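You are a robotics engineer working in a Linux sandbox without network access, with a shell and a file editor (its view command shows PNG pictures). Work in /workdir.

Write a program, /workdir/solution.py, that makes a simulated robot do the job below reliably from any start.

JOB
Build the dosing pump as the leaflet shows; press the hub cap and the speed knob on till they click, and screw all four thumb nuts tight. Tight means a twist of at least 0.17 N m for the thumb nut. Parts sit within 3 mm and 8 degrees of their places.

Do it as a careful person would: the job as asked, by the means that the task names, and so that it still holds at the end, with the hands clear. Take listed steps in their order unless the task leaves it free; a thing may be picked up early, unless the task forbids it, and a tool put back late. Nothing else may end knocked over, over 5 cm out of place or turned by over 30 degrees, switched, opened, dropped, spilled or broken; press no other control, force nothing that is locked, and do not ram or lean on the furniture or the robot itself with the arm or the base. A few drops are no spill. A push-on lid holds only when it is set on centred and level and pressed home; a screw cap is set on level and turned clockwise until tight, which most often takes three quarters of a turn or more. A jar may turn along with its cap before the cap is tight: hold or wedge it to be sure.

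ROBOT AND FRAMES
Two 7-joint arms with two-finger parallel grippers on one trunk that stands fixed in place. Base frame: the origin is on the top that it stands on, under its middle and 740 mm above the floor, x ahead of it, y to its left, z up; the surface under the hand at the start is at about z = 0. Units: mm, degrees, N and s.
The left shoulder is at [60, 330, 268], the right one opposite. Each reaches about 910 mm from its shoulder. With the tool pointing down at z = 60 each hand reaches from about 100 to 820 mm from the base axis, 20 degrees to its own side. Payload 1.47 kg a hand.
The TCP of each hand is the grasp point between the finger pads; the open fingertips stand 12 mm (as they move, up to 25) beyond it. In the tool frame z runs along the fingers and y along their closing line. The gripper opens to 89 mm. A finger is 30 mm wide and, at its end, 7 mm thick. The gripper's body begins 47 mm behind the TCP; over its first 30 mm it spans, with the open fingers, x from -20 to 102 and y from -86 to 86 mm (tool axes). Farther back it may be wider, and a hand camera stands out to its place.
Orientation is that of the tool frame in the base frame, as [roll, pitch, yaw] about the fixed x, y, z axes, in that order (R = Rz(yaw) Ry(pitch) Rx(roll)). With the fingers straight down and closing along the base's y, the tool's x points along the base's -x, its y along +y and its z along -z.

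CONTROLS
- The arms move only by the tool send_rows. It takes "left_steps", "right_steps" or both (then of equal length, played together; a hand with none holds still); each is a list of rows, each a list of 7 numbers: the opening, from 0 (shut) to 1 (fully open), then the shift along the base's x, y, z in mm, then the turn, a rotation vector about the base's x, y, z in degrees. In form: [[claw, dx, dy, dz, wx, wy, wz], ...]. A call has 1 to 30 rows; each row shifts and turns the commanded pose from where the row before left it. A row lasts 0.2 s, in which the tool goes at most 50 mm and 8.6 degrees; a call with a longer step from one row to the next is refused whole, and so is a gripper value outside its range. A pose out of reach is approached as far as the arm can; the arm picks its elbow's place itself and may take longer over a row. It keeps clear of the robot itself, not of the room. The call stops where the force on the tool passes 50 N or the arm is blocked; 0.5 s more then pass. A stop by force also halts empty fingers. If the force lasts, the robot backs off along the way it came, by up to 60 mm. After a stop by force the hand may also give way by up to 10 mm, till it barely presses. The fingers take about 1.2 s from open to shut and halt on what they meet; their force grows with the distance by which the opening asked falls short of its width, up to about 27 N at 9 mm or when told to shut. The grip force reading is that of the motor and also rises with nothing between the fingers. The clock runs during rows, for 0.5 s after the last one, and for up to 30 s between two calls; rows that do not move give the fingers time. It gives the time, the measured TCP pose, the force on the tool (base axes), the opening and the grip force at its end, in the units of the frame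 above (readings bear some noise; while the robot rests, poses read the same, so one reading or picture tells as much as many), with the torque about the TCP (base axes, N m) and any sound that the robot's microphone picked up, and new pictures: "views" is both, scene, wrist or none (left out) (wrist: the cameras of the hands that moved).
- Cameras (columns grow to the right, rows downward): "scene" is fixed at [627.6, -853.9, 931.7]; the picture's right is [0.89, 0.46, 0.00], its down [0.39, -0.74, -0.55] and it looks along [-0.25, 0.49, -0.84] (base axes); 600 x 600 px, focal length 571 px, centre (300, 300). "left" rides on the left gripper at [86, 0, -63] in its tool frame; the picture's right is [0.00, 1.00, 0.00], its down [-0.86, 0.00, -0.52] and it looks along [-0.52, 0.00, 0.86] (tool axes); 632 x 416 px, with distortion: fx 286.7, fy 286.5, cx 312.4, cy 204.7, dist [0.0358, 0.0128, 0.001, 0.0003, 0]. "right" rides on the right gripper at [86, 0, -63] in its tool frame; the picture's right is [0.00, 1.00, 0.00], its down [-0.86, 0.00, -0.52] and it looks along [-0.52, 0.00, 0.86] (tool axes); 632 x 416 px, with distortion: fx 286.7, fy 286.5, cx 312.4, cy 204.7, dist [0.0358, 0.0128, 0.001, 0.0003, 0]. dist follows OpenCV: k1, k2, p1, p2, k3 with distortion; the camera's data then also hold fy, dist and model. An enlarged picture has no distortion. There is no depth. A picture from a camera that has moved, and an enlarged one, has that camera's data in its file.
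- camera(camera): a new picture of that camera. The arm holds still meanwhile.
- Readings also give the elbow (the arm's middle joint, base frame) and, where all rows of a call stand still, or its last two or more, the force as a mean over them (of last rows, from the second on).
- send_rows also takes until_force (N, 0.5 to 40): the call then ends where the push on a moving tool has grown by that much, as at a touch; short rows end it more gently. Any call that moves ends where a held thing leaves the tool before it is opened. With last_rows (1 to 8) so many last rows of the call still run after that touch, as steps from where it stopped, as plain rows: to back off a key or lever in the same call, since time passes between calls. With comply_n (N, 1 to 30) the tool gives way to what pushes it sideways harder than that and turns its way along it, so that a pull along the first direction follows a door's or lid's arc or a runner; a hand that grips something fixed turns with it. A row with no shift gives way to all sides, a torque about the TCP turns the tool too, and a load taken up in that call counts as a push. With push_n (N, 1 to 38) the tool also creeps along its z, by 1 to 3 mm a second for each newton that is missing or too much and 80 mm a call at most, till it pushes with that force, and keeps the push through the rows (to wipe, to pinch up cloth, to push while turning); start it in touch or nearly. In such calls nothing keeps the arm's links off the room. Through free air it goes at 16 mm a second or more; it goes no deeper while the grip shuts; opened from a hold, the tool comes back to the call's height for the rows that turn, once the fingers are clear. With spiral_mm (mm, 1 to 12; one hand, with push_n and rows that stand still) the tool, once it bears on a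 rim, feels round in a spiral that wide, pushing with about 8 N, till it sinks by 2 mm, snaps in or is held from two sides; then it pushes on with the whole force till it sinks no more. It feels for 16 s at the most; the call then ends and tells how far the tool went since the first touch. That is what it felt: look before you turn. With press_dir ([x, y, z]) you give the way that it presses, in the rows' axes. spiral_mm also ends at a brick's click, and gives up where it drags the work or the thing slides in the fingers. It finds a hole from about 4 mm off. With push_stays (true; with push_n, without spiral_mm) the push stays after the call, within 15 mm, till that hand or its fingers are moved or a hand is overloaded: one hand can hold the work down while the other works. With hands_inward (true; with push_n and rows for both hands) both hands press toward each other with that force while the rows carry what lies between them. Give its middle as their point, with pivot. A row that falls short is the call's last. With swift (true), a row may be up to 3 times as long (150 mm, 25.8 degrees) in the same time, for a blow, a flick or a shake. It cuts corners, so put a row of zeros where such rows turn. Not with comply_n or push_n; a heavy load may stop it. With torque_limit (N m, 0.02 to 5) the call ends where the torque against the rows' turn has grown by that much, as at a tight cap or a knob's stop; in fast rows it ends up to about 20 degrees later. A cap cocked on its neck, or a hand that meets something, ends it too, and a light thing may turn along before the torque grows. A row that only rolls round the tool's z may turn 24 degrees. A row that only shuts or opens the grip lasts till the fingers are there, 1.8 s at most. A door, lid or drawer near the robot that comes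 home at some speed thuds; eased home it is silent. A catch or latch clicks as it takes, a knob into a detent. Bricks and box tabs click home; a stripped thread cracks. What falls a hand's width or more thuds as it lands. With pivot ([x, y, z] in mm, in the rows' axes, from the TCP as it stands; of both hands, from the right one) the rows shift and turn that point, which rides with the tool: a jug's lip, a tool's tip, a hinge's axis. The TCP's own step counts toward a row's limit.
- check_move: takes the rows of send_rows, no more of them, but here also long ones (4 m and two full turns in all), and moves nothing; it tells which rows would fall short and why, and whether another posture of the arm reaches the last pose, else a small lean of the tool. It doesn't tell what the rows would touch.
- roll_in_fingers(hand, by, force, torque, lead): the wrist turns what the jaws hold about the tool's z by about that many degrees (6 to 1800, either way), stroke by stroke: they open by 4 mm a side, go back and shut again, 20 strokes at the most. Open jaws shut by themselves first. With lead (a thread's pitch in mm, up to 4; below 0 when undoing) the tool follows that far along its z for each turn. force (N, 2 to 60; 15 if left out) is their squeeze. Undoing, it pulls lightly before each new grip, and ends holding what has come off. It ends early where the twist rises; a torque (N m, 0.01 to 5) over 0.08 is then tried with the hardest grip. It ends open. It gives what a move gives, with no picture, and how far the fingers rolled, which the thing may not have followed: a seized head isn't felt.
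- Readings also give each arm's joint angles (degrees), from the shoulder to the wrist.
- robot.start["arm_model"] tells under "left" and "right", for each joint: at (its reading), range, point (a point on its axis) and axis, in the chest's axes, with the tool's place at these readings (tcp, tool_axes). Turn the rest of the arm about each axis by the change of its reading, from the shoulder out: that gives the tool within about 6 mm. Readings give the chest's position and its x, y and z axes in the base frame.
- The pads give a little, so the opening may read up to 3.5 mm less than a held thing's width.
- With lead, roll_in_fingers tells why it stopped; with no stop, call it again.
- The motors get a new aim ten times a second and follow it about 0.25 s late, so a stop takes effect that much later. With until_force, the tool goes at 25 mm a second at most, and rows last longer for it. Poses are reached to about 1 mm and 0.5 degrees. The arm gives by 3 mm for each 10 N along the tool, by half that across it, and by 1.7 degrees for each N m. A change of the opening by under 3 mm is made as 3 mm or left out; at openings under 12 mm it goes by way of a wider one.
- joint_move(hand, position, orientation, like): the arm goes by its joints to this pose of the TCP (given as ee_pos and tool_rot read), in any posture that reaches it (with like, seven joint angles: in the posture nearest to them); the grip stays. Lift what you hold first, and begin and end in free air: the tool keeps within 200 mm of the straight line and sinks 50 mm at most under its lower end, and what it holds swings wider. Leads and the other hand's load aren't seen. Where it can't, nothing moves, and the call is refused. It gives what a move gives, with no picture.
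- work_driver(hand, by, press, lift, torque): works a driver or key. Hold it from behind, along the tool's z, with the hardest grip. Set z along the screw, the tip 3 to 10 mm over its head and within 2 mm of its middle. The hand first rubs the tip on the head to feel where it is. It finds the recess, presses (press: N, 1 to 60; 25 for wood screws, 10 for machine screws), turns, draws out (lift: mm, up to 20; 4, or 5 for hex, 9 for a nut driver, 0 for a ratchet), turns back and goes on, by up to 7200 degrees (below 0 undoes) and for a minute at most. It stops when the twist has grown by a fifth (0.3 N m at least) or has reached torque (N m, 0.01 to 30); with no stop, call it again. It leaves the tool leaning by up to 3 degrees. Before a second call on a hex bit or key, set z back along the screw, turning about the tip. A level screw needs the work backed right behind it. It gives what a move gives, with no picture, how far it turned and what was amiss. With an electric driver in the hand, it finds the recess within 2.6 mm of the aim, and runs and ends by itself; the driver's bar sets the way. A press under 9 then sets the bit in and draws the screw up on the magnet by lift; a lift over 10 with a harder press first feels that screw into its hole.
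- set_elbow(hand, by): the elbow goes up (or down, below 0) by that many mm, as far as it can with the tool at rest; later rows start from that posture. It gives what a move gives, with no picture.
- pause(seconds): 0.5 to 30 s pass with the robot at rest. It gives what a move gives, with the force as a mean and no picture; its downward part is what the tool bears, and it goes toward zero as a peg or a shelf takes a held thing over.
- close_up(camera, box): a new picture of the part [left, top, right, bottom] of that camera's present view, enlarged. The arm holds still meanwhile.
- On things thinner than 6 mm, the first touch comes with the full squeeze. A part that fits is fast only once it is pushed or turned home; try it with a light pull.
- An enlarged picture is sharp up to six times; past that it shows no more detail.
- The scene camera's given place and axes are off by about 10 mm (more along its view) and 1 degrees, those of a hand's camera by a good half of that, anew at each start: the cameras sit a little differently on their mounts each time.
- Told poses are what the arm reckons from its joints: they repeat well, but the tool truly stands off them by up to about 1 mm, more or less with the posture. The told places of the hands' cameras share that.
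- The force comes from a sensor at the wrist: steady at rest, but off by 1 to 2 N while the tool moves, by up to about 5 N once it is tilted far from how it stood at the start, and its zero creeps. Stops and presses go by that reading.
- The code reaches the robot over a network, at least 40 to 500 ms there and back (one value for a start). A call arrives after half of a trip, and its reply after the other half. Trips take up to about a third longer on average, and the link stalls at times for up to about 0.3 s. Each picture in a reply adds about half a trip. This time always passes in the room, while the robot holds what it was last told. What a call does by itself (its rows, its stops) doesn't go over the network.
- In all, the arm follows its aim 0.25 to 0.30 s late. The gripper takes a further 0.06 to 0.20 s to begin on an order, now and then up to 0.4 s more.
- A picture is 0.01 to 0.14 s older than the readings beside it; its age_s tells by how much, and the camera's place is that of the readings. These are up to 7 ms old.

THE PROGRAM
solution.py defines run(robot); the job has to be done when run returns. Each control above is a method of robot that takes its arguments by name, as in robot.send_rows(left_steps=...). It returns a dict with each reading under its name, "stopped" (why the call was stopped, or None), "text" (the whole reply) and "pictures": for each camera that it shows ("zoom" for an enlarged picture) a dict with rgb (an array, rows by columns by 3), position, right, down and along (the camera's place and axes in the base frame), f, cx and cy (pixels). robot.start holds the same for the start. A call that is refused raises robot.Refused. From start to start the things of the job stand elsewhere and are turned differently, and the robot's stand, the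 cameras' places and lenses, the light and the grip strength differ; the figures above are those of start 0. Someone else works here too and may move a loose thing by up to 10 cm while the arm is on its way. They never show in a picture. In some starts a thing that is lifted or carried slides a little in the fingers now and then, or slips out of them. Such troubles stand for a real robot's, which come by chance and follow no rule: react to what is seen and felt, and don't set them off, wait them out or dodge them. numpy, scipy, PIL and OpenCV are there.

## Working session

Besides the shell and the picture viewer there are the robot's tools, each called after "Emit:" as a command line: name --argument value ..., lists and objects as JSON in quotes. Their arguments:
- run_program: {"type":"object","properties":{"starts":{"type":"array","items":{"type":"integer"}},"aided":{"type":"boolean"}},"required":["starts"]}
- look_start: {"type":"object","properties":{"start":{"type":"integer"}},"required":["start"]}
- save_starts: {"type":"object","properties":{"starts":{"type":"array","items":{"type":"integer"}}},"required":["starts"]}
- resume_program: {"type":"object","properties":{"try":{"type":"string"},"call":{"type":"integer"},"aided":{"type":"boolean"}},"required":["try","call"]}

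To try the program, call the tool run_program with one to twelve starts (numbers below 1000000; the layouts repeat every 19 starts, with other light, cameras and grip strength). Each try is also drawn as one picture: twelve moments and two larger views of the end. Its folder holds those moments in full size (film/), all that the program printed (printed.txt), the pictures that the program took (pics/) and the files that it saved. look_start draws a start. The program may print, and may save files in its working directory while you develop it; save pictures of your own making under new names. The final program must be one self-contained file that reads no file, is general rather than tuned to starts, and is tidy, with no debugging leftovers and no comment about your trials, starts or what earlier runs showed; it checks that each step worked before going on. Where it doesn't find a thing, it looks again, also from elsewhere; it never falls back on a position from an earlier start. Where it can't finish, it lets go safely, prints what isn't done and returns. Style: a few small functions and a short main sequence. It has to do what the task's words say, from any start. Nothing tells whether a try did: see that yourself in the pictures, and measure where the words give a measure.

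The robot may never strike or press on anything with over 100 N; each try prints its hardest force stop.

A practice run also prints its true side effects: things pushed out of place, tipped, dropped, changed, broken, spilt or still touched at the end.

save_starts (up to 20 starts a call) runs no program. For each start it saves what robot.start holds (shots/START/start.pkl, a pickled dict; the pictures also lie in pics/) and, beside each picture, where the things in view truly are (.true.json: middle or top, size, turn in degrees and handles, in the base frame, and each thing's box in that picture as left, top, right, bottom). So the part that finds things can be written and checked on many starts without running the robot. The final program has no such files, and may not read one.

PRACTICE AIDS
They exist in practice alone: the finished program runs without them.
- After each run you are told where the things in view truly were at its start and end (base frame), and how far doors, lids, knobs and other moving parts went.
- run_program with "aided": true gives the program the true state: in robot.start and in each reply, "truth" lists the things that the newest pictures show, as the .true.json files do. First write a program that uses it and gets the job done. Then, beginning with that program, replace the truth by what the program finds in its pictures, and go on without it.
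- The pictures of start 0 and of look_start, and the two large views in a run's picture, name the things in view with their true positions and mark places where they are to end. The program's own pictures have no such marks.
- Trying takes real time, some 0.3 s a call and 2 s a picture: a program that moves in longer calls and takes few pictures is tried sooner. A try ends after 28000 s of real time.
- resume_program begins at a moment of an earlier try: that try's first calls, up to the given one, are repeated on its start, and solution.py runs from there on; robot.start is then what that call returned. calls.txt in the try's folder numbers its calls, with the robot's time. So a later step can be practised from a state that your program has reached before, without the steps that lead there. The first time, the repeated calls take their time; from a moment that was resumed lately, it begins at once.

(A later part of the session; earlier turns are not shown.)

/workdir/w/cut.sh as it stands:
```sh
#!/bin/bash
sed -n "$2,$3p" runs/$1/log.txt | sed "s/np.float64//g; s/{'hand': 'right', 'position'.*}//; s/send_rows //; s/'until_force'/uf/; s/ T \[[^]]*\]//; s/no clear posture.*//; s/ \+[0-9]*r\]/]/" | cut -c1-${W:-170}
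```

```bash
cd /workdir; grep -n "Trying again\|=== " runs/054_start221/log.txt | head -50; grep -h "righting" runs/054_start*/log.txt | sed "s/np.float64//g" | cut -c20-200
```

```text
179:[ 112   277s  790r] === STEP 0 thrust washer
198:[ 134   315s  821r] === STEP 1 drive disc
208:Trying again, since the part has slipped out of the fingers.
260:[ 201   452s  982r] === STEP 2 roller pin
281:[ 227   494s 1026r] === STEP 3 roller pin
300:[ 249   530s 1061r] === STEP 4 roller pin
319:[ 271   565s 1103r] === STEP 5 roller
343:[ 299   615s 1151r] === STEP 6 roller
378:Trying again, since the roller was not gripped.
419:[ 386   776s 1296r] === STEP 7 roller
463:[ 435   863s 1382r] === STEP 8 keeper disc
482:[ 458   905s 1440r] === STEP 9 hub cap
507:[ 490   954s 1481r] === STEP 10 track housing
527:[ 514  1005s 1554r] === STEP 11 inlet fitting
577:Trying again, since the part has slipped out of the fingers.
650:[ 675  1325s 1952r] === STEP 12 outlet fitting
669:[ 697  1374s 2020r] === STEP 13 cover
688:[ 719  1409s 2057r] === STEP 14 thumb nut
707:[ 741  1445s 2095r] === STEP 15 thumb nut
726:[ 763  1477s 2135r] === STEP 16 thumb nut
745:[ 785  1509s 2172r] === STEP 17 thumb nut
753:Trying again, since the part has slipped out of the fingers.
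778:Trying again, since something is in the way of the thumb nut.
793:Trying again, since something is in the way of the thumb nut.
820:Trying again, since something is in the way of the thumb nut.
835:Trying again, since something is in the way of the thumb nut.
 righting roller (185.8,-294.4,11.9 y1.3 l0.0) ('pick', '(189.1,-291.1,44.1 roll195 tilt-22.0 wr240)', 'w', (18.0), 'tipping', 0, 'cost', (2.9))
 righting hub cap (-12.3,-259.3,-0.1 y0.8 l0.0) ('pick', '(-19.1,-252.5,30.3 roll180 tilt-22.0 wr223)', 'w', (22.0), 'tipping', 0, 'cost', (5.9))
 righting outlet fitting (775.1,-581.0,-0.1 y40.3 l0.0) ('pick', '(770.7,-575.8,29.9 roll147 tilt12.0 wr699)', 'w', (17.6), 'tipping', 0, 'cost', (2.4))
 righting thumb nut (772.3,-541.6,0.3 y0.0 l0.0) ('pick', '(769.2,-538.4,29.4 roll149 tilt12.0 wr685)', 'w', (25.0), 'tipping', 0, 'cost', (2.6))
 righting speed knob (126.5,-263.8,0.3 y0.2 l0.0) ('pick', '(135.6,-254.7,30.5 roll180 tilt-22.0 wr219)', 'w', (28.0), 'tipping', 0, 'cost', (4.2))
 righting roller (139.1,-263.5,9.0 y127.5 l90.0) ('pick', '(159.0,-248.2,30.4 roll179 tilt-22.0 wr241)', 'w', (18.0), 'tipping', 90, 'cost', (7.0))
 righting roller (124.5,-224.5,0.0 y-1.3 l0.0) ('pick', '(127.2,-221.7,30.4 roll173 tilt-22.0 wr238)', 'w', (18.0), 'tipping', 0, 'cost', (2.6))
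 righting hub cap (195.9,-388.3,0.0 y0.2 l0.0) ('pick', '(200.0,-390.7,29.1 roll175 tilt-12.0 wr215)', 'w', (22.0), 'tipping', 0, 'cost', (3.7))
 righting thumb nut (762.0,-549.5,0.0 y-0.1 l0.0) ('pick', '(760.3,-547.7,29.1 roll150 tilt12.0 wr679)', 'w', (25.0), 'tipping', 0, 'cost', (2.6))
 righting roller (103.5,-209.2,0.3 y-0.5 l0.0) ('pick', '(106.2,-206.4,30.7 roll167 tilt-22.0 wr239)', 'w', (18.0), 'tipping', 0, 'cost', (2.6))
 righting roller (199.0,-340.1,0.3 y-1.0 l0.0) ('pick', '(199.0,-346.4,31.0 roll142 tilt-33.0 wr227)', 'w', (18.0), 'tipping', 0, 'cost', (3.0))
 righting outlet fitting (577.9,-670.5,14.7 y-117.5 l96.7) ('pick', '(564.3,-664.5,37.3 roll109 tilt-0.0 wr605)', 'w', (31.2), 'tipping', 0, 'cost', (3.2))
 righting outlet fitting (531.1,-352.3,9.1 y84.5 l90.0) ('pick', '(531.6,-375.5,30.0 roll103 tilt-22.0 wr487)', 'w', (38.2), 'tipping', 90, 'cost', (6.6))
 righting thumb nut (632.1,-692.3,12.8 y16.5 l90.0) ('pick', '(638.3,-713.4,29.8 roll140 tilt-0.0 wr694)', 'w', (25.0), 'tipping', 0, 'cost', (4.0))
 righting thumb nut (528.3,-366.8,11.4 y85.9 l90.4) ('pick', '(552.0,-368.6,29.2 roll180 tilt-22.0 wr606)', 'w', (24.9), 'tipping', 90, 'cost', (4.5))
 righting speed knob (273.5,-380.3,0.3 y-0.2 l0.0) ('pick', '(272.4,-384.4,29.2 roll105 tilt-12.0 wr227)', 'w', (28.0), 'tipping', 0, 'cost', (2.5))
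 righting roller (72.8,-1.1,9.5 y44.5 l90.0) ('pick', '(90.4,-19.0,30.9 roll70 tilt-22.0 wr255)', 'w', (18.0), 'tipping', 90, 'cost', (7.0))
 righting roller (49.5,-205.3,0.5 y-0.9 l0.0) ('pick', '(53.8,-201.0,30.9 roll154 tilt-22.0 wr221)', 'w', (18.0), 'tipping', 0, 'cost', (2.6))
 righting inlet fitting (761.5,-507.1,9.3 y-40.5 l90.0) ('pick', '(769.2,-517.2,28.8 roll152 tilt12.0 wr678)', 'w', (38.2), 'tipping', 0, 'cost', (3.5))
 righting inlet fitting (413.1,-642.2,9.3 y-26.6 l90.0) ('pick', '(432.4,-654.9,30.2 roll192 tilt-22.0 wr604)', 'w', (38.2), 'tipping', 90, 'cost', (6.6))
 righting inlet fitting (485.3,-484.2,9.3 y-49.6 l90.0) ('pick', '(473.9,-474.9,26.2 roll150 tilt-0.0 wr439)', 'w', (38.2), 'tipping', 0, 'cost', (3.1))
 righting inlet fitting (432.4,-663.8,9.3 y-70.7 l90.0) ('pick', '(422.2,-643.0,30.2 roll322 tilt-22.0 wr385)', 'w', (38.2), 'tipping', 90, 'cost', (6.6))
 righting roller (57.5,-172.5,0.3 y-0.9 l0.0) ('pick', '(58.5,-170.7,29.5 roll158 tilt-12.0 wr215)', 'w', (18.0), 'tipping', 0, 'cost', (2.3))
 righting inlet fitting (749.2,-586.6,12.3 y54.1 l91.0) ('pick', '(766.0,-587.6,31.0 roll188 tilt12.0 wr690)', 'w', (38.6), 'tipping', 0, 'cost', (3.8))
 righting inlet fitting (409.9,-478.7,9.7 y99.7 l89.4) ('pick', '(432.2,-484.5,30.7 roll181 tilt-22.0 wr515)', 'w', (38.4), 'tipping', 89, 'cost', (6.5))
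 righting roller (167.9,-289.3,0.4 y-0.5 l0.0) ('pick', '(175.2,-282.0,30.8 roll192 tilt-22.0 wr233)', 'w', (18.0), 'tipping', 0, 'cost', (3.2))
 righting outlet fitting (775.8,-559.8,9.2 y-33.5 l90.0) ('pick', '(784.7,-568.9,28.7 roll163 tilt12.0 wr703)', 'w', (38.2), 'tipping', 0, 'cost', (3.5))
 righting outlet fitting (439.4,-446.3,9.3 y-69.3 l88.9) ('pick', '(460.4,-455.8,30.3 roll180 tilt-22.0 wr532)', 'w', (38.4), 'tipping', 89, 'cost', (6.3))
 righting outlet fitting (414.6,-556.3,9.2 y-83.0 l90.0) ('pick', '(409.1,-533.9,30.1 roll292 tilt-22.0 wr348)', 'w', (38.2), 'tipping', 90, 'cost', (6.6))
 righting outlet fitting (319.3,-604.6,9.2 y164.7 l90.0) ('pick', '(297.9,-596.0,30.1 roll46 tilt-22.0 wr269)', 'w', (38.2), 'tipping', 90, 'cost', (6.6))
 righting speed knob (72.6,-217.4,0.4 y-0.4 l0.0) ('pick', '(75.4,-207.0,30.6 roll176 tilt-22.0 wr236)', 'w', (28.0), 'tipping', 0, 'cost', (3.7))
 righting roller (281.3,-99.2,9.5 y124.3 l90.0) ('pick', '(300.6,-86.0,31.8 roll172 tilt-22.0 wr453)', 'w', (18.0), 'tipping', 90, 'cost', (7.1))
 righting roller (216.9,-378.9,0.5 y0.2 l0.0) ('pick', '(216.9,-385.0,30.9 roll137 tilt-22.0 wr229)', 'w', (18.0), 'tipping', 0, 'cost', (2.6))
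 righting roller (341.6,-172.8,9.5 y124.1 l90.0) ('pick', '(362.4,-158.7,30.9 roll183 tilt-22.0 wr460)', 'w', (18.0), 'tipping', 90, 'cost', (7.0))
 righting hub cap (32.9,-216.6,13.5 y0.6 l180.0) ('pick', '(20.8,-209.7,30.9 roll202 tilt-22.0 wr223)', 'w', (22.0), 'tipping', 90, 'cost', (6.7))
 righting hub cap (425.7,-733.4,11.5 y54.5 l90.0) ('pick', '(446.1,-748.0,30.9 roll190 tilt-22.0 wr679)', 'w', (22.0), 'tipping', 90, 'cost', (7.4))
 righting outlet fitting (397.8,-626.1,16.9 y-103.4 l90.0) ('pick', '(427.1,-633.1,31.7 roll201 tilt-22.0 wr579)', 'w', (17.6), 'tipping', 90, 'cost', (3.1))
 righting roller (359.4,-79.4,9.3 y132.5 l90.0) ('pick', '(366.8,-72.7,30.9 roll92 tilt-0.0 wr400)', 'w', (20.0), 'tipping', 0, 'cost', (2.6))
 righting roller (417.8,-658.3,9.3 y139.0 l90.0) ('pick', '(434.3,-639.3,30.7 roll256 tilt-22.0 wr501)', 'w', (18.0), 'tipping', 90, 'cost', (7.0))
 righting hub cap (78.9,-163.0,13.3 y0.0 l180.0) ('pick', '(60.4,-163.0,25.1 roll31 tilt68.0 wr324)', 'w', (22.0), 'tipping', -90, 'cost', (6.4))
 righting hub cap (430.9,-652.1,11.3 y-101.2 l90.0) ('pick', '(406.3,-647.3,30.7 roll40 tilt-22.0 wr378)', 'w', (22.0), 'tipping', 90, 'cost', (7.4))
 righting speed knob (103.5,-208.8,0.3 y0.2 l0.0) ('pick', '(106.5,-205.8,30.5 roll167 tilt-22.0 wr239)', 'w', (28.0), 'tipping', 0, 'cost', (3.1))
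 righting roller (175.5,-236.3,0.1 y-0.0 l0.0) ('pick', '(178.4,-233.4,29.3 roll184 tilt-12.0 wr215)', 'w', (18.0), 'tipping', 0, 'cost', (2.3))
 righting thumb nut (831.9,-501.1,0.1 y0.2 l0.0) ('pick', '(828.6,-499.2,30.6 roll159 tilt25.0 wr667)', 'w', (25.0), 'tipping', 0, 'cost', (3.3))
 righting roller (75.8,-216.9,-0.6 y-0.1 l0.0) ('pick', '(78.5,-206.9,29.8 roll177 tilt-22.0 wr237)', 'w', (18.0), 'tipping', 0, 'cost', (3.2))
 righting speed knob (138.5,-255.0,-0.6 y0.2 l0.0) ('pick', '(143.3,-250.2,29.9 roll181 tilt-33.0 wr279)', 'w', (28.0), 'tipping', 0, 'cost', (3.7))
 righting roller (113.2,-229.1,-0.1 y-0.8 l0.0) ('pick', '(118.4,-220.1,30.3 roll179 tilt-22.0 wr237)', 'w', (18.0), 'tipping', 0, 'cost', (3.3))
 righting roller (212.5,-306.6,-0.1 y0.1 l0.0) ('pick', '(212.5,-322.4,30.6 roll136 tilt-33.0 wr218)', 'w', (18.0), 'tipping', 0, 'cost', (4.2))
 righting roller (40.2,-177.7,-0.1 y-0.5 l0.0) ('pick', '(41.2,-173.7,29.1 roll164 tilt-12.0 wr217)', 'w', (18.0), 'tipping', 0, 'cost', (2.3))
 righting roller (141.7,-275.9,-0.1 y-0.1 l0.0) ('pick', '(150.6,-267.0,30.3 roll185 tilt-22.0 wr222)', 'w', (18.0), 'tipping', 0, 'cost', (3.8))
 righting inlet fitting (798.1,-523.8,-0.1 y156.6 l0.0) ('pick', '(796.1,-520.0,30.2 roll170 tilt12.0 wr699)', 'w', (38.2), 'tipping', 0, 'cost', (3.2))
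```

```bash
cd /workdir; w/cut.sh 054_start221 745 850 | grep -v "ROLLER"
```

```text
[ 785  1509s] === STEP 17 thumb nut
[ 788  1511s] direct thumb nut (375.7,-511.0,0.5 y-0.3 l0.0) ('pick', '(375.7,-511.0,30.5 roll179 tilt-0.0 wr364)', 'turn', 60)
[ 791  1516s]   travel -> (375.7,-511.5,90.5 roll179 tilt-0.2 wr365) [-38.  -6.   8. 149.   2.  37.  -0.]
[ 792  1516s]   fit#243 NUT (375.8,-511.1,0.5 y149.6 l0.0) d=[ 0.07 -0.03  0.  ] t=[ 0.  0. -0.] share=0.76 spread=0.75 len=208
[ 794  1520s]   n=6 {uf: 6} [ 375.9 -511.2   30.3] w 30.7 F [-0.1  0.4  0. ] 
[ 794  1520s]   feel left 0.3 off goal [ 0.15 -0.12 -0.19] [ 0.14  0.04 -0.35]
[ 796  1524s] taken w 24.4 hold [-0.05  0.   29.8 ] nominal [ 0.    0.   29.99]
[ 798  1527s]   n=16 {} [ 368.4 -449.5  198.9] w 0.0 F [-0.2  0.2 -0.2] heard: thud | stopped in row 8 (right hand): the held thing left the tool; the commanded pose is n
Trying again, since the part has slipped out of the fingers.
[ 804  1537s]   joint_move n=0  [ 488.5 -497.1  340.1] w 5.9 F [ 0.   0.3 -0.1] J [-33.  -4.  11. 103.   1.  81.  -1.] 
[ 806  1540s]   travel -> (367.9,-449.2,122.6 roll150 tilt-0.2 wr331) [-33. -18.  12. 154.   6.  44.  26.]
[ 807  1540s]   fit#244 NUT (354.2,-445.7,0.5 y-0.0 l0.0) d=[-14.13   3.77   0.  ] t=[ 0.  0. -0.] share=0.11 spread=0.09 len=209
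[ 807  1540s]   fit#245 NUT (343.2,-423.0,16.2 y28.6 l103.3) d=[-20.72  20.06   1.27] t=[  17.1    66.97 -162.49] share=0.18 spread=0.14 len=146
[ 807  1540s]   fit#248 NUT (342.8,-422.9,16.8 y27.6 l106.1) d=[-0.46  0.2   0.18] t=[2.36 1.54 0.11] share=0.20 spread=0.13 len=144
[ 807  1540s] examine thumb nut [ 368.3  -449.5     0.46] -> None
[ 809  1549s]   travel -> (316.8,-385.9,225.6 roll122 tilt19.9 wr195) [-25. -62.  22. 165.   8.  60.  36.]
[ 812  1553s]   travel -> (287.0,-462.4,225.9 roll239 tilt20.2 wr193) [-18. -62. -21. 165.  -7.  59. -37.]
[ 815  1559s]   travel -> (416.4,-396.9,122.3 roll180 tilt-0.4 wr365) [-10. -11.  -1. 147.  -0.  44.   0.]
[ 816  1559s]   fit#250 NUT (415.1,-398.0,0.5 y0.1 l0.0) d=[-0.9  -1.03  0.  ] t=[0.   0.   0.13] share=0.73 spread=0.72 len=211
[ 816  1559s]   fit#253 NUT (415.1,-398.0,0.5 y0.2 l0.0) d=[ 0. -0.  0.] t=[0.   0.   0.08] share=0.73 spread=0.72 len=211
[ 816  1559s] noted thumb nut (415.1,-398.0,0.5 y0.2 l0.0)
[ 816  1559s] examine thumb nut [ 416.   -397.      0.46] -> ('thumb nut', array([ 415.1 , -398.03,    8.5 ]), '(415.1,-398.0,0.5 y0.2 l0.0)')
[ 819  1564s] direct thumb nut (415.1,-398.0,0.5 y0.2 l0.0) ('pick', '(415.1,-398.0,30.5 roll176 tilt-0.0 wr362)', 'turn', 60)
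[ 822  1568s]   travel -> (415.1,-398.2,90.6 roll176 tilt-0.1 wr362) [-10.  -7.  -1. 150.  -0.  37.   4.]
[ 823  1568s]   fit#255 NUT (415.0,-398.1,0.5 y165.2 l0.0) d=[-0.14 -0.12  0.  ] t=[ 0.  0. -0.] share=0.71 spread=0.69 len=208
[ 826  1573s]   n=7 {uf: 6} [ 415.7 -398.5   63. ] w 30.7 F [1.  0.1 1.5] stopped in row 2 TOUCH
[ 826  1573s]   feel left 32.5 off goal [ 0.74 -0.35 32.51] [ 0.13  0.48 -0.11]
Trying again, since something is in the way of the thumb nut.
[ 831  1582s]   joint_move n=0  [ 511.5 -417.2  340. ] w 30.7 F [0.1 0.3 0.2] J [ -9.  -4.  -2. 103.  -0.  80.   0.] 
[ 833  1586s]   travel -> (414.7,-397.7,122.3 roll180 tilt-0.5 wr364) [ -9. -11.  -2. 148.  -1.  44.   1.]
[ 834  1586s]   fit#256 NUT (415.2,-398.2,0.5 y-0.0 l0.0) d=[ 0.12 -0.17  0.  ] t=[ 0.    0.   -0.04] share=0.73 spread=0.72 len=211
[ 834  1586s]   fit#259 NUT (415.2,-398.2,0.5 y-0.1 l0.0) d=[ 0. -0.  0.] t=[ 0.    0.   -0.01] share=0.73 spread=0.71 len=211
[ 834  1586s] noted thumb nut (415.2,-398.2,0.5 y-0.1 l0.0)
[ 834  1586s] examine thumb nut [ 415.1  -398.03    0.46] -> ('thumb nut', array([ 415.22, -398.2 ,    8.5 ]), '(415.2,-398.2,0.5 y-0.1 l0.0)')
[ 837  1590s] direct thumb nut (415.2,-398.2,0.5 y-0.1 l0.0) ('pick', '(420.0,-396.9,30.5 roll205 tilt-0.0 wr366)', 'turn', 60)
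[ 840  1595s]   travel -> (420.4,-396.9,91.3 roll205 tilt-0.4 wr368) [ -6.  -6.  -4. 148.  -1.  38. -25.]
[ 841  1595s]   fit#261 NUT (415.1,-398.1,0.5 y-165.0 l0.0) d=[-0.08  0.08  0.  ] t=[0.  0.  0.1] share=0.80 spread=0.79 len=207
[ 844  1600s]   n=7 {uf: 6} [ 420.7 -396.9   62.9] w 30.7 F [0.4 0.5 0.6] stopped in row 2 TOUCH
[ 844  1600s]   feel left 32.4 off goal [ 0.73 -0.08 32.41] [-0.06  0.61 -0.05]
Trying again, since something is in the way of the thumb nut.
[ 849  1609s]   joint_move n=0  [ 512.6 -413.1  339.8] w 30.7 F [0.1 0.4 0. ] J [ -8.  -4.  -2. 103.  -0.  81.  -0.] 
[ 851  1612s]   travel -> (605.1,-550.5,286.3 roll180 tilt25.0 wr461) [-14.   4.  -8. 112.   1.  39.  -0.]
[ 854  1615s]   travel -> (646.0,-381.0,286.3 roll180 tilt25.1 wr461) [ -5.   4.  -0. 112.  -0.  39.   0.]
[ 857  1619s]   travel -> (415.6,-458.7,336.5 roll180 tilt25.4 wr249) [-16. -40.  -4. 143.  -4.  52.   3.]
[ 860  1622s]   travel -> (394.9,-270.4,341.3 roll180 tilt20.2 wr237) [  3. -44.   5. 142.   5.  62.  -5.]
[ 863  1626s]   travel -> (286.3,-102.7,311.4 roll179 tilt20.0 wr218) [ 24. -51.  15. 148.  16.  62. -14.]
[ 866  1629s]   travel -> (176.3,-9.3,290.4 roll180 tilt19.9 wr239) [ 39. -48.  24. 149.  25.  59. -21.]
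[ 869  1632s]   travel -> (71.4,-151.3,303.1 roll151 tilt9.9 wr132) [ 48. -79.  18. 152.  20.  95.  -8.]
[ 873  1642s]   travel -> (415.2,-396.7,122.7 roll180 tilt-0.3 wr363) [ -6. -11.  -5. 148.  -2.  44.   1.]
[ 874  1642s]   fit#262 NUT (415.3,-398.2,0.5 y0.0 l0.0) d=[-0.75 -1.21  0.  ] t=[0.   0.   0.05] share=0.72 spread=0.71 len=211
[ 874  1642s]   fit#265 NUT (415.3,-398.2,0.5 y0.1 l0.0) d=[0. 0. 0.] t=[0.   0.   0.03] share=0.72 spread=0.71 len=211
[ 874  1642s] noted thumb nut (415.3,-398.2,0.5 y0.1 l0.0)
[ 874  1642s] examine thumb nut [ 416.   -397.      0.46] -> ('thumb nut', array([ 415.25, -398.21,    8.5 ]), '(415.3,-398.2,0.5 y0.1 l0.0)')
[ 876  1652s]   travel -> (417.8,-158.9,126.4 roll180 tilt0.2 wr396) [ 13.  -5.  13. 141.   2.  44.  -1.]
[ 877  1652s]   fit#267 KNOB (418.2,-159.0,0.5 y0.5 l0.0) d=[0.25 0.04 0.  ] t=[0.   0.   0.49] share=0.62 spread=0.61 len=210
[ 877  1652s]   fit#268 KNOB (418.2,-159.0,0.5 y0.7 l0.0) d=[-0. -0.  0.] t=[0.   0.   0.19] share=0.62 spread=0.61 len=210
[ 877  1652s] noted speed knob (418.2,-159.0,0.5 y0.7 l0.0)
[ 877  1652s] examine speed knob [ 418.   -159.      0.46] -> ('speed knob', array([ 418.24, -158.96,    9.5 ]), '(418.2,-159.0,0.5 y0.7 l0.0)')
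[ 880  1654s] direct thumb nut (415.3,-398.2,0.5 y0.1 l0.0) ('pick', '(415.3,-398.2,30.5 roll176 tilt-0.0 wr362)', 'turn', 60)
[ 883  1660s]   travel -> (416.0,-398.3,90.6 roll176 tilt0.1 wr362) [ -6.  -7.  -5. 150.  -1.  37.   4.]
[ 884  1660s]   fit#269 NUT (414.8,-398.3,0.5 y165.3 l0.0) d=[-0.42 -0.12  0.  ] t=[0.   0.   0.19] share=0.72 spread=0.71 len=208
[ 887  1665s]   n=7 {uf: 6} [ 414.7 -398.5   63.2] w 30.7 F [0.3 0.6 1.1] stopped in row 2 TOUCH
[ 887  1665s]   feel left 32.7 off goal [-0.13 -0.17 32.71] [-0.05  0.22  0.03]
Trying again, since something is in the way of the thumb nut.
[ 892  1674s]   joint_move n=0  [ 511.7 -416.6  339.8] w 30.7 F [0.1 0.4 0. ] J [ -6.  -4.  -5. 103.  -0.  81.   0.] 
[ 894  1678s]   travel -> (415.2,-398.9,123.9 roll180 tilt-0.1 wr362) [-10. -11.  -1. 148.  -0.  44.   0.]
[ 895  1678s]   fit#270 NUT (414.9,-398.1,0.5 y-0.1 l0.0) d=[-0.37  0.08  0.  ] t=[ 0.    0.   -0.06] share=0.73 spread=0.72 len=211
[ 895  1678s]   fit#273 NUT (414.9,-398.1,0.5 y-0.1 l0.0) d=[-0.  0.  0.] t=[ 0.    0.   -0.01] share=0.73 spread=0.72 len=211
[ 895  1678s] noted thumb nut (414.9,-398.1,0.5 y-0.1 l0.0)
[ 895  1678s] examine thumb nut [ 415.25 -398.21    0.46] -> ('thumb nut', array([ 414.88, -398.12,    8.5 ]), '(414.9,-398.1,0.5 y-0.1 l0.0)')
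[ 898  1682s] direct thumb nut (414.9,-398.1,0.5 y-0.1 l0.0) ('pick', '(419.7,-396.8,30.5 roll205 tilt-0.0 wr366)', 'turn', 60)
[ 901  1687s]   travel -> (419.4,-396.7,90.5 roll205 tilt-0.2 wr367) [ -7.  -6.  -3. 149.  -1.  37. -25.]
[ 902  1687s]   fit#275 NUT (414.9,-398.1,0.5 y-164.9 l0.0) d=[0.03 0.02 0.  ] t=[0.   0.   0.18] share=0.82 spread=0.81 len=207
[ 905  1692s]   n=7 {uf: 6} [ 420.3 -397.    62.8] w 30.7 F [0.1 0.  0.6] stopped in row 2 TOUCH
[ 905  1692s]   feel left 32.3 off goal [ 0.56 -0.2  32.31] [-0.03  0.51 -0.11]
Trying again, since something is in the way of the thumb nut.
[ 910  1701s]   joint_move n=0  [ 512.9 -413.4  340. ] w 30.7 F [0.1 0.1 0. ] J [ -9.  -4.  -2. 103.  -0.  81.   0.] 
[ 912  1705s]   travel -> (413.9,-398.5,122.9 roll180 tilt-0.3 wr362) [ -9. -11.  -2. 148.  -0.  44.   0.]
[ 913  1705s]   fit#276 NUT (415.1,-398.2,0.5 y-0.2 l0.0) d=[ 0.25 -0.1   0.  ] t=[ 0.    0.   -0.23] share=0.71 spread=0.70 len=211
[ 913  1705s]   fit#279 NUT (415.1,-398.2,0.5 y-0.3 l0.0) d=[-0. -0.  0.] t=[ 0.    0.   -0.02] share=0.71 spread=0.69 len=211
[ 913  1705s] noted thumb nut (415.1,-398.2,0.5 y-0.3 l0.0)
[ 913  1705s] examine thumb nut [ 414.88 -398.12    0.46] -> ('thumb nut', array([ 415.13, -398.22,    8.5 ]), '(415.1,-398.2,0.5 y-0.3 l0.0)')
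[ 916  1710s] direct thumb nut (415.1,-398.2,0.5 y-0.3 l0.0) ('pick', '(415.1,-398.2,30.5 roll176 tilt-0.0 wr362)', 'turn', 60)
[ 919  1714s]   travel -> (415.4,-398.4,90.7 roll175 tilt-0.3 wr364) [ -9.  -6.  -2. 150.  -1.  37.   5.]
[ 920  1714s]   fit#281 NUT (414.9,-398.2,0.5 y164.8 l0.0) d=[-0.22 -0.02  0.  ] t=[0.   0.   0.07] share=0.68 spread=0.67 len=208
[ 923  1718s]   n=7 {uf: 6} [ 415.7 -398.3   62.9] w 30.7 F [ 0.7 -0.1  1.3] stopped in row 2 TOUCH
[ 923  1718s]   feel left 32.4 off goal [ 0.79 -0.06 32.41] [ 0.01  0.41 -0.11]
Stopped, since something is in the way of the thumb nut. Not done: thumb nut, speed knob
```

```bash
cd /workdir; for s in 234 221 227 219; do echo "== $s"; grep -n -B14 -A14 "was not gripped" runs/054_start$s/log.txt | sed "s/np.float64//g; s/{'hand': 'right', 'position'.*}//; s/send_rows //; s/'until_force'/uf/; s/ T \[[^]]*\]//; s/ \+[0-9]*r\]/]/" | cut -c1-170 | grep -v "NUT\|check:"; done
```

```text
== 234
333-[ 269   475s]   n=9 {uf: 6} [ 326.8 -267.9  138.5] w 17.2 F [ 0.2 -0.4 -0.2] 
334-[ 269   475s]   feel left 0.4 off goal [ 0.2  -0.6  25.88] [-0.   -0.05 -0.11]
335-[ 270   479s]   n=15 {uf: 6} [ 327.7 -267.9  113.2] w 17.2 F [ 0.  -0.2  0.5] stopped in row 15 TOUCH
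336-[ 270   479s]   feel left 3.7 off goal [ 1.1  -0.6   0.58] [-0.   -0.04 -0.19]
337-[ 273   482s]   fit#143 ROLLER (327.4,-268.8,75.3 y-45.1 l0.1) d=[ 0.35 -0.23  0.84] t=[ 0.01 -0.04  0.  ] share=0.88 spread=0.85 len=152
338-[ 273   482s] CHECKPOINT 6 call 273
339-[ 273   482s] === STEP 6 roller
340-[ 274   483s] direct roller (212.5,-306.6,-0.1 y0.1 l0.0) None
341-[ 274   483s] direct roller (40.2,-177.7,-0.1 y-0.5 l0.0) None
342-[ 275   483s] righting roller (212.5,-306.6,-0.1 y0.1 l0.0) ('pick', '(212.5,-322.4,30.6 roll136 tilt-33.0 wr218)', 'w', (18.0), 'tipping', 0, 'cost', (4.2))
343-[ 278   497s]   travel -> (212.4,-354.1,80.8 roll141 tilt-33.2 wr243) [-33. -35. -11. 176.  20.  63.  36.]
344-[ 279   497s]   fit#144 ROLLER (212.9,-306.7,-0.1 y-0.2 l0.0) d=[ 0.38 -0.15  0.  ] t=[ 0.    0.   -0.31] share=0.83 spread=0.80 len=156
345-[ 281   501s]   n=7 {uf: 6} [ 212.1 -322.6   30.6] w 23.6 F [ 0.4 -0.3  0. ] 
346-[ 281   501s]   feel left 0.7 off goal [-0.7  -0.03 -0.02] [-0.1  -0.17  0.1 ]
347:Trying again, since the roller was not gripped.
348-[ 288   513s]   set_elbow n=0 {'hand': 'right', 'by': 200} [ 220.9 -512.4  316.5] w 6.0 F [ 0.2 -0.2 -0.3] J [-29. -28. -24. 126.   4. 103.  34.] OOR: row 1
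349-[ 290   517s]   set_elbow n=0 {'hand': 'right', 'by': 200} [ 398.1 -668.7  341. ] w 6.0 F [ 0.  -0.1 -0.1] J [-20.  -0. -25.  98.   0.  82.  -0.] OOR: row 1
350-[ 291   519s]   joint_move n=0  [ 385.  -655.3  340. ] w 6.0 F [ 0.4 -0.2 -0.1] J [-45.  -4.  -0. 103.   0.  81.  -0.] 
351-[ 293   523s]   travel -> (236.5,-337.1,115.8 roll148 tilt-20.3 wr258) [-32. -40.  17. 168.  22.  71.  20.]
354-[ 294   523s]   fit#147 ROLLER (232.8,-302.2,8.9 y170.1 l90.0) d=[22.04 14.21 -1.  ] t=[ 10.54 122.12 122.12] share=0.10 spread=0.09 len=110
355-[ 294   523s]   fit#148 ROLLER (224.6,-292.8,8.5 y80.2 l68.7) d=[21.24 11.95  1.6 ] t=[-12.69 -12.72 -43.44] share=0.18 spread=0.15 len=82
357-[ 294   523s]   fit#150 ROLLER (224.8,-292.7,8.6 y79.7 l68.3) d=[ 0.11 -0.01  0.18] t=[ 0.28 -0.44 -0.47] share=0.17 spread=0.15 len=81
358-[ 294   523s] examine roller [ 212.5  -306.58   -0.05] -> None
359-[ 296   530s]   travel -> (289.8,-336.4,226.1 roll166 tilt-20.0 wr328) [-26. -32.  16. 144.  11.  88.   5.]
360-[ 300   537s]   set_elbow n=0 {'hand': 'right', 'by': 200} [ 225.1 -387.9  225.2] w 6.0 F [ 0.3 -0.2 -0.1] J [ -28.  -52.   -8.  157.    9.   88. -132.] OOR: row 1
361-[ 300   537s]   travel -> (225.1,-387.9,225.2 roll320 tilt19.9 wr241) [ -28.  -52.   -8.  157.    9.   88. -132.]
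== 221
366-[ 332   681s]   fit#142 ROLLER (425.5,-650.3,0.5 y-0.1 l0.0) d=[0.93 0.46 0.  ] t=[ 0.    0.   -0.05] share=0.77 spread=0.76 len=175
368-[ 332   681s]   fit#144 ROLLER (425.5,-650.3,0.5 y-0.1 l0.0) d=[-0.  0.  0.] t=[ 0.    0.   -0.04] share=0.78 spread=0.76 len=175
369-[ 332   681s] noted roller (425.5,-650.3,0.5 y-0.1 l0.0)
370-[ 332   681s] examine roller [ 424.55 -650.81    0.46] -> ('roller', array([ 425.48, -650.34,   10.5 ]), '(425.5,-650.3,0.5 y-0.1 l0.0)')
371-[ 333   686s] direct roller (49.5,-205.3,0.5 y-0.9 l0.0) None
372-[ 335   686s] direct roller (425.5,-650.3,0.5 y-0.1 l0.0) ('pick', '(425.5,-650.3,31.6 roll176 tilt-0.0 wr486)', 'turn', 30)
373-[ 339   692s]   set_elbow n=0 {'hand': 'right', 'by': 200} [ 425.4 -650.6   91.8] w 23.3 F [-0.1  0.2 -0.1] J [-68.  16.  28. 124. -11.  43.  12.] OOR: row 1
374-[ 339   692s]   travel -> (425.4,-650.6,91.8 roll176 tilt0.1 wr486) [-68.  16.  28. 124. -11.  43.  12.]
375-[ 340   692s]   fit#145 ROLLER (425.6,-650.2,0.5 y134.9 l0.0) d=[0.13 0.13 0.  ] t=[ 0.    0.   -0.03] share=0.84 spread=0.82 len=173
376-[ 342   697s]   n=7 {uf: 6} [ 425.9 -649.7   31.3] w 23.3 F [ 0.   0.3 -0.3] 
377-[ 342   697s]   feel left 0.7 off goal [ 0.29  0.51 -0.3 ] [-0.    0.   -0.07]
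378:Trying again, since the roller was not gripped.
379-[ 349   709s]   set_elbow n=0 {'hand': 'right', 'by': 200} [ 421.  -645.5  339.4] w 5.9 F [ 0.2  0.3 -0.2] J [-68.   0.  26.  98.  -0.  81.   0.] OOR: row 1
380-[ 350   711s]   joint_move n=0  [ 406.2 -632.5  340.1] w 5.9 F [0.  0.2 0. ] J [-43.  -4.   2. 103.   0.  81.  -0.] 
381-[ 352   715s]   travel -> (425.8,-650.2,122.8 roll180 tilt-0.1 wr487) [-42.  11.   0. 122.  -0.  47.   0.]
384-[ 353   715s]   fit#148 ROLLER (395.4,-666.5,9.5 y110.3 l90.0) d=[-20.66 -12.66  -1.  ] t=[58.47 83.93 83.93] share=0.05 spread=0.05 len=153
385-[ 353   715s]   fit#149 ROLLER (394.8,-663.0,10.8 y100.4 l94.9) d=[-20.8  -11.19  -2.11] t=[-41.89   1.24 -51.62] share=0.05 spread=0.05 len=152
387-[ 353   715s]   fit#151 ROLLER (394.8,-662.9,10.7 y100.2 l95.2) d=[-0.04  0.03 -0.19] t=[ 0.01  0.26 -0.26] share=0.05 spread=0.05 len=152
388-[ 353   715s] examine roller [ 425.48 -650.34    0.46] -> None
389-[ 355   724s]   travel -> (398.6,-572.7,225.6 roll135 tilt20.1 wr337) [-40. -20.   9. 143. -14.  42.  49.]
390-[ 359   729s]   set_elbow n=0 {'hand': 'right', 'by': 200} [ 345.2 -633.9  225.9] w 5.9 F [ 0.5  1.  -0.3] J [-25. -22. -26. 143.   4.  42. -42.] OOR: row 1
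391-[ 359   729s]   travel -> (345.2,-633.9,225.9 roll226 tilt20.0 wr339) [-25. -22. -26. 143.   4.  42. -42.]
392-[ 362   736s]   travel -> (452.3,-705.2,124.1 roll180 tilt0.1 wr542) [-25.  22. -21. 108.  10.  52.  -6.]
== 227
300-[ 247   465s]   n=8 {uf: 6} [ 303.3 -275.2  139.7] w 17.3 F [-0.5  0.  -0.1] 
301-[ 247   465s]   feel left 0.2 off goal [-0.1   0.28 26.03] [ 0.19 -0.08 -0.05]
302-[ 248   469s]   n=15 {uf: 6} [ 303.6 -274.9  113.9] w 17.3 F [-2.  -0.6  5.2] 
303-[ 249   470s]   feel left 3.3 off goal [-0.1   0.68  0.73] [ 0.12  0.04 -0.04]
304-[ 252   473s]   fit#122 ROLLER (303.0,-275.5,76.1 y15.0 l0.0) d=[-0.18  0.05  1.09] t=[ 0.15 -0.    0.01] share=0.81 spread=0.78 len=132
305-[ 252   473s] CHECKPOINT 6 call 252
306-[ 252   473s] === STEP 6 roller
307-[ 253   475s] direct roller (281.3,-99.2,9.5 y124.3 l90.0) None
308-[ 253   475s] direct roller (216.9,-378.9,0.5 y0.2 l0.0) None
309-[ 254   475s] righting roller (281.3,-99.2,9.5 y124.3 l90.0) ('pick', '(300.6,-86.0,31.8 roll172 tilt-22.0 wr453)', 'w', (18.0), 'tipping', 90, 'cost', (7.1))
310-[ 257   485s]   travel -> (319.2,-72.6,87.6 roll172 tilt-22.2 wr477) [ 21.  10.  22. 128.  -0.  64.  10.]
311-[ 258   485s]   fit#123 ROLLER (281.5,-98.9,9.5 y124.3 l90.0) d=[0.22 0.29 0.  ] t=[-0.   -0.   -0.05] share=0.83 spread=0.81 len=173
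312-[ 260   489s]   n=7 {uf: 6} [300.5 -85.8  31.8] w 23.5 F [-0.4  0.2 -0.3] 
313-[ 260   489s]   feel left 0.3 off goal [-0.31 -0.05  0.03] [-0.08 -0.05 -0.05]
314:Trying again, since the roller was not gripped.
315-[ 267   501s]   joint_move n=0  [397.8 -17.6 340.4] w 6.1 F [-0.2  0.1 -0.4] J [ 41.  -4.   2. 103.  -0.  81.   0.] 
316-[ 269   505s]   travel -> (289.7,-94.7,123.0 roll180 tilt-0.2 wr330) [ 41. -18.   5. 154.   2.  44.  -2.]
319-[ 270   505s]   fit#126 ROLLER (277.8,-109.0,9.5 y51.7 l90.0) d=[ -3.96 -21.63  -1.  ] t=[83.27 40.38 40.38] share=0.22 spread=0.22 len=108
320-[ 270   505s]   fit#127 ROLLER (282.1,-123.0,17.0 y143.6 l118.1) d=[ -2.52 -22.17   1.21] t=[-20.39  14.67  87.56] share=0.28 spread=0.27 len=145
322-[ 270   505s]   fit#129 ROLLER (282.0,-122.8,17.0 y142.6 l118.1) d=[ 0.06  0.09 -0.05] t=[-0.28 -0.44 -1.01] share=0.22 spread=0.22 len=108
323-[ 270   505s] examine roller [289.59 -93.53   0.47] -> None
324-[ 272   513s]   travel -> (210.8,-115.9,226.1 roll122 tilt20.1 wr192) [ 44. -62.  20. 165.   6.  60.  38.]
325-[ 275   518s]   travel -> (269.3,-172.7,226.4 roll239 tilt20.1 wr193) [ 50. -63. -22. 165.  -8.  60. -36.]
326-[ 278   523s]   travel -> (349.6,-165.0,122.9 roll180 tilt-0.6 wr336) [ 41. -17. -12. 153.  -5.  45.   4.]
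== 219
201-[ 136   277s] hold [ 0.25 -0.32 22.39] axis [ -0.05  -0.31 -57.3 ] w 30.0
202-[ 138   281s]   n=12 {uf: 3} [ 424.1 -651.    24.6] w 30.0 F [ 0.  -0.1  0.5] stopped in row 10 TOUCH
203-[ 138   281s]   feel left 5.3 off goal [ 0.1  -0.21  5.26] [ 0.13 -0.06 -0.14]
204-[ 143   289s]   joint_move n=0  [ 403.7 -636.3  339.8] w 36.0 F [ 0.  -0.1  0. ] J [-35.  -4.  -7. 103.  -0.  81.   0.] 
205-[ 145   292s]   travel -> (424.2,-651.2,117.8 roll180 tilt0.0 wr486) [-40.  11.  -1. 122.   0.  46.  -0.]
206-[ 146   292s]   fit#98 WASHER (424.8,-650.8,0.0 y-0.2 l0.0) d=[ 0.17 -0.03  0.  ] t=[ 0.    0.   -0.17] share=0.80 spread=0.79 len=265
207-[ 146   292s]   fit#99 WASHER (424.8,-650.8,0.0 y-0.2 l0.0) d=[0. 0. 0.] t=[ 0.    0.   -0.07] share=0.80 spread=0.79 len=265
208-[ 146   292s] noted thrust washer (424.8,-650.8,0.0 y-0.2 l0.0)
209-[ 146   292s] examine thrust washer [ 424.6  -650.76   -0.04] -> ('thrust washer', array([ 424.77, -650.78,    2.  ]), '(424.8,-650.8,0.0 y-0.2 l0.0)')
210-[ 149   294s] direct thrust washer (424.8,-650.8,0.0 y-0.2 l0.0) ('pick', '(424.8,-650.8,25.3 roll176 tilt-0.0 wr486)', 'turn', 180)
211-[ 152   296s]   travel -> (425.3,-651.1,86.0 roll176 tilt0.1 wr486) [-40.  15.  -2. 124.   1.  41.   3.]
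212-[ 153   296s]   fit#100 WASHER (424.7,-650.8,0.0 y134.6 l0.0) d=[-0.06 -0.03  0.  ] t=[ 0.    0.   -0.15] share=0.83 spread=0.82 len=258
213-[ 155   300s]   n=7 {uf: 6} [ 425.  -650.6   24.7] w 36.0 F [ 0.  -0.2  0.2] 
214-[ 155   300s]   feel left 0.7 off goal [ 0.29  0.21 -0.57] [ 0.14  0.14 -0.02]
215:Trying again, since the thrust washer was not gripped.
216-[ 162   310s]   joint_move n=0  [ 405.4 -633.7  340.3] w 6.0 F [-0.2 -0.2  0.2] J [-38.  -4.  -4. 103.   0.  81.   0.] 
217-[ 164   314s]   travel -> (425.4,-651.6,117.9 roll180 tilt-0.3 wr488) [-37.  12.  -5. 122.   1.  47.  -1.]
218-[ 165   314s]   fit#101 WASHER (426.0,-656.3,-0.0 y0.0 l0.0) d=[ 1.22 -5.47 -0.  ] t=[0.   0.   0.04] share=0.12 spread=0.11 len=265
219-[ 165   314s]   fit#102 WASHER (435.3,-661.8,5.1 y1.7 l21.4) d=[ 11.02 -11.51  -0.31] t=[-6.68 14.87  2.54] share=0.12 spread=0.12 len=234
220-[ 165   314s]   fit#103 WASHER (426.1,-656.5,0.0 y-0.0 l0.0) d=[ 0.1  -0.27  0.  ] t=[ 0.    0.   -0.07] share=0.11 spread=0.11 len=265
221-[ 165   314s] examine thrust washer [ 424.77 -650.78   -0.04] -> None
222-[ 167   317s]   travel -> (398.3,-573.1,225.1 roll134 tilt20.1 wr339) [-40. -20.   9. 143. -15.  43.  50.]
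223-[ 171   322s]   set_elbow n=0 {'hand': 'right', 'by': 200} [ 344.4 -634.8  224.8] w 6.0 F [-0.3  0.5  0.4] J [-25. -22. -26. 143.   4.  41. -42.] OOR: row 1
224-[ 171   322s]   travel -> (344.4,-634.8,224.8 roll226 tilt19.9 wr338) [-25. -22. -26. 143.   4.  41. -42.]
225-[ 174   326s]   travel -> (466.7,-697.6,116.7 roll180 tilt-0.1 wr549) [-23.  23. -21. 107.  10.  52.  -7.]
226-[ 175   326s]   fit#104 WASHER (469.9,-700.7,-0.0 y-0.0 l0.0) d=[ 2.88 -3.04  0.  ] t=[ 0.    0.   -0.02] share=0.81 spread=0.80 len=266
227-[ 175   326s]   fit#105 WASHER (469.9,-700.7,-0.0 y-0.0 l0.0) d=[-0. -0. -0.] t=[ 0.    0.   -0.03] share=0.81 spread=0.80 len=266
228-[ 175   326s] noted thrust washer (469.9,-700.7,-0.0 y-0.0 l0.0)
229-[ 175   326s] examine thrust washer [ 467.   -697.7    -0.04] -> ('thrust washer', array([ 469.88, -700.74,    2.  ]), '(469.9,-700.7,-0.0 y-0.0 l0.0)')
```

```bash
cd /workdir; grep -h " noted " runs/0[3-5]*/log.txt | sed 's/.*noted //' | awk '{l=$NF; gsub(/[l)]/,"",l); if (l!="0.0" && l!="90.0" && l!="180.0") print}' | sort | uniq | head -80
```

```text
inlet fitting (229.3,-476.3,17.9 y116.3 l84.7)
inlet fitting (330.4,-326.4,4.1 y19.1 l20.8)
inlet fitting (409.9,-478.7,9.7 y99.7 l89.4)
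inlet fitting (749.2,-586.6,12.3 y54.1 l91.0)
outlet fitting (439.4,-446.3,9.3 y-69.3 l88.9)
outlet fitting (523.0,-309.8,9.3 y60.9 l88.8)
outlet fitting (577.9,-670.5,14.7 y-117.5 l96.7)
outlet fitting (578.1,-670.8,14.5 y-118.9 l97.5)
outlet fitting (621.0,-348.3,11.3 y-171.2 l91.7)
outlet fitting (768.1,-484.3,11.2 y-143.3 l90.5)
outlet fitting (776.3,-559.1,12.2 y75.8 l90.5)
roller (270.9,-247.5,8.5 y37.1 l85.7)
roller pin (120.5,-111.6,14.7 y26.7 l75.1)
roller pin (135.3,-145.0,15.0 y22.0 l89.1)
roller pin (195.0,-21.2,21.0 y45.5 l89.3)
roller pin (195.3,-20.9,21.6 y45.5 l89.9)
roller pin (371.5,-338.9,6.8 y34.9 l89.5)
roller pin (379.7,-446.2,2.2 y72.2 l69.1)
thrust washer (409.1,-317.5,62.3 y-0.3 l3.9)
thumb nut (246.2,-376.4,120.3 y-0.6 l0.6)
thumb nut (246.4,-376.8,120.2 y-0.4 l0.2)
thumb nut (246.6,-376.1,120.2 y1.1 l0.4)
thumb nut (246.6,-376.8,120.5 y-2.5 l0.3)
thumb nut (503.4,-432.0,1.5 y-0.4 l0.2)
thumb nut (503.7,-431.8,1.4 y-0.4 l0.4)
thumb nut (511.6,-639.2,3.7 y-1.4 l0.3)
thumb nut (511.9,-640.3,1.3 y1.7 l0.4)
thumb nut (526.8,-355.6,12.2 y-131.9 l90.8)
thumb nut (528.3,-366.8,11.4 y85.9 l90.4)
thumb nut (551.2,-331.1,12.7 y162.1 l91.0)
thumb nut (555.3,-341.9,1.7 y1.6 l0.4)
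thumb nut (673.7,-327.4,0.1 y-0.5 l1.5)
thumb nut (674.1,-328.5,2.1 y2.8 l0.4)
thumb nut (694.9,-602.3,1.6 y-0.5 l0.5)
thumb nut (706.2,-361.1,1.8 y0.4 l0.9)
thumb nut (723.7,-427.8,-3.5 y-0.5 l1.6)
thumb nut (733.3,-603.9,1.8 y1.2 l3.4)
```

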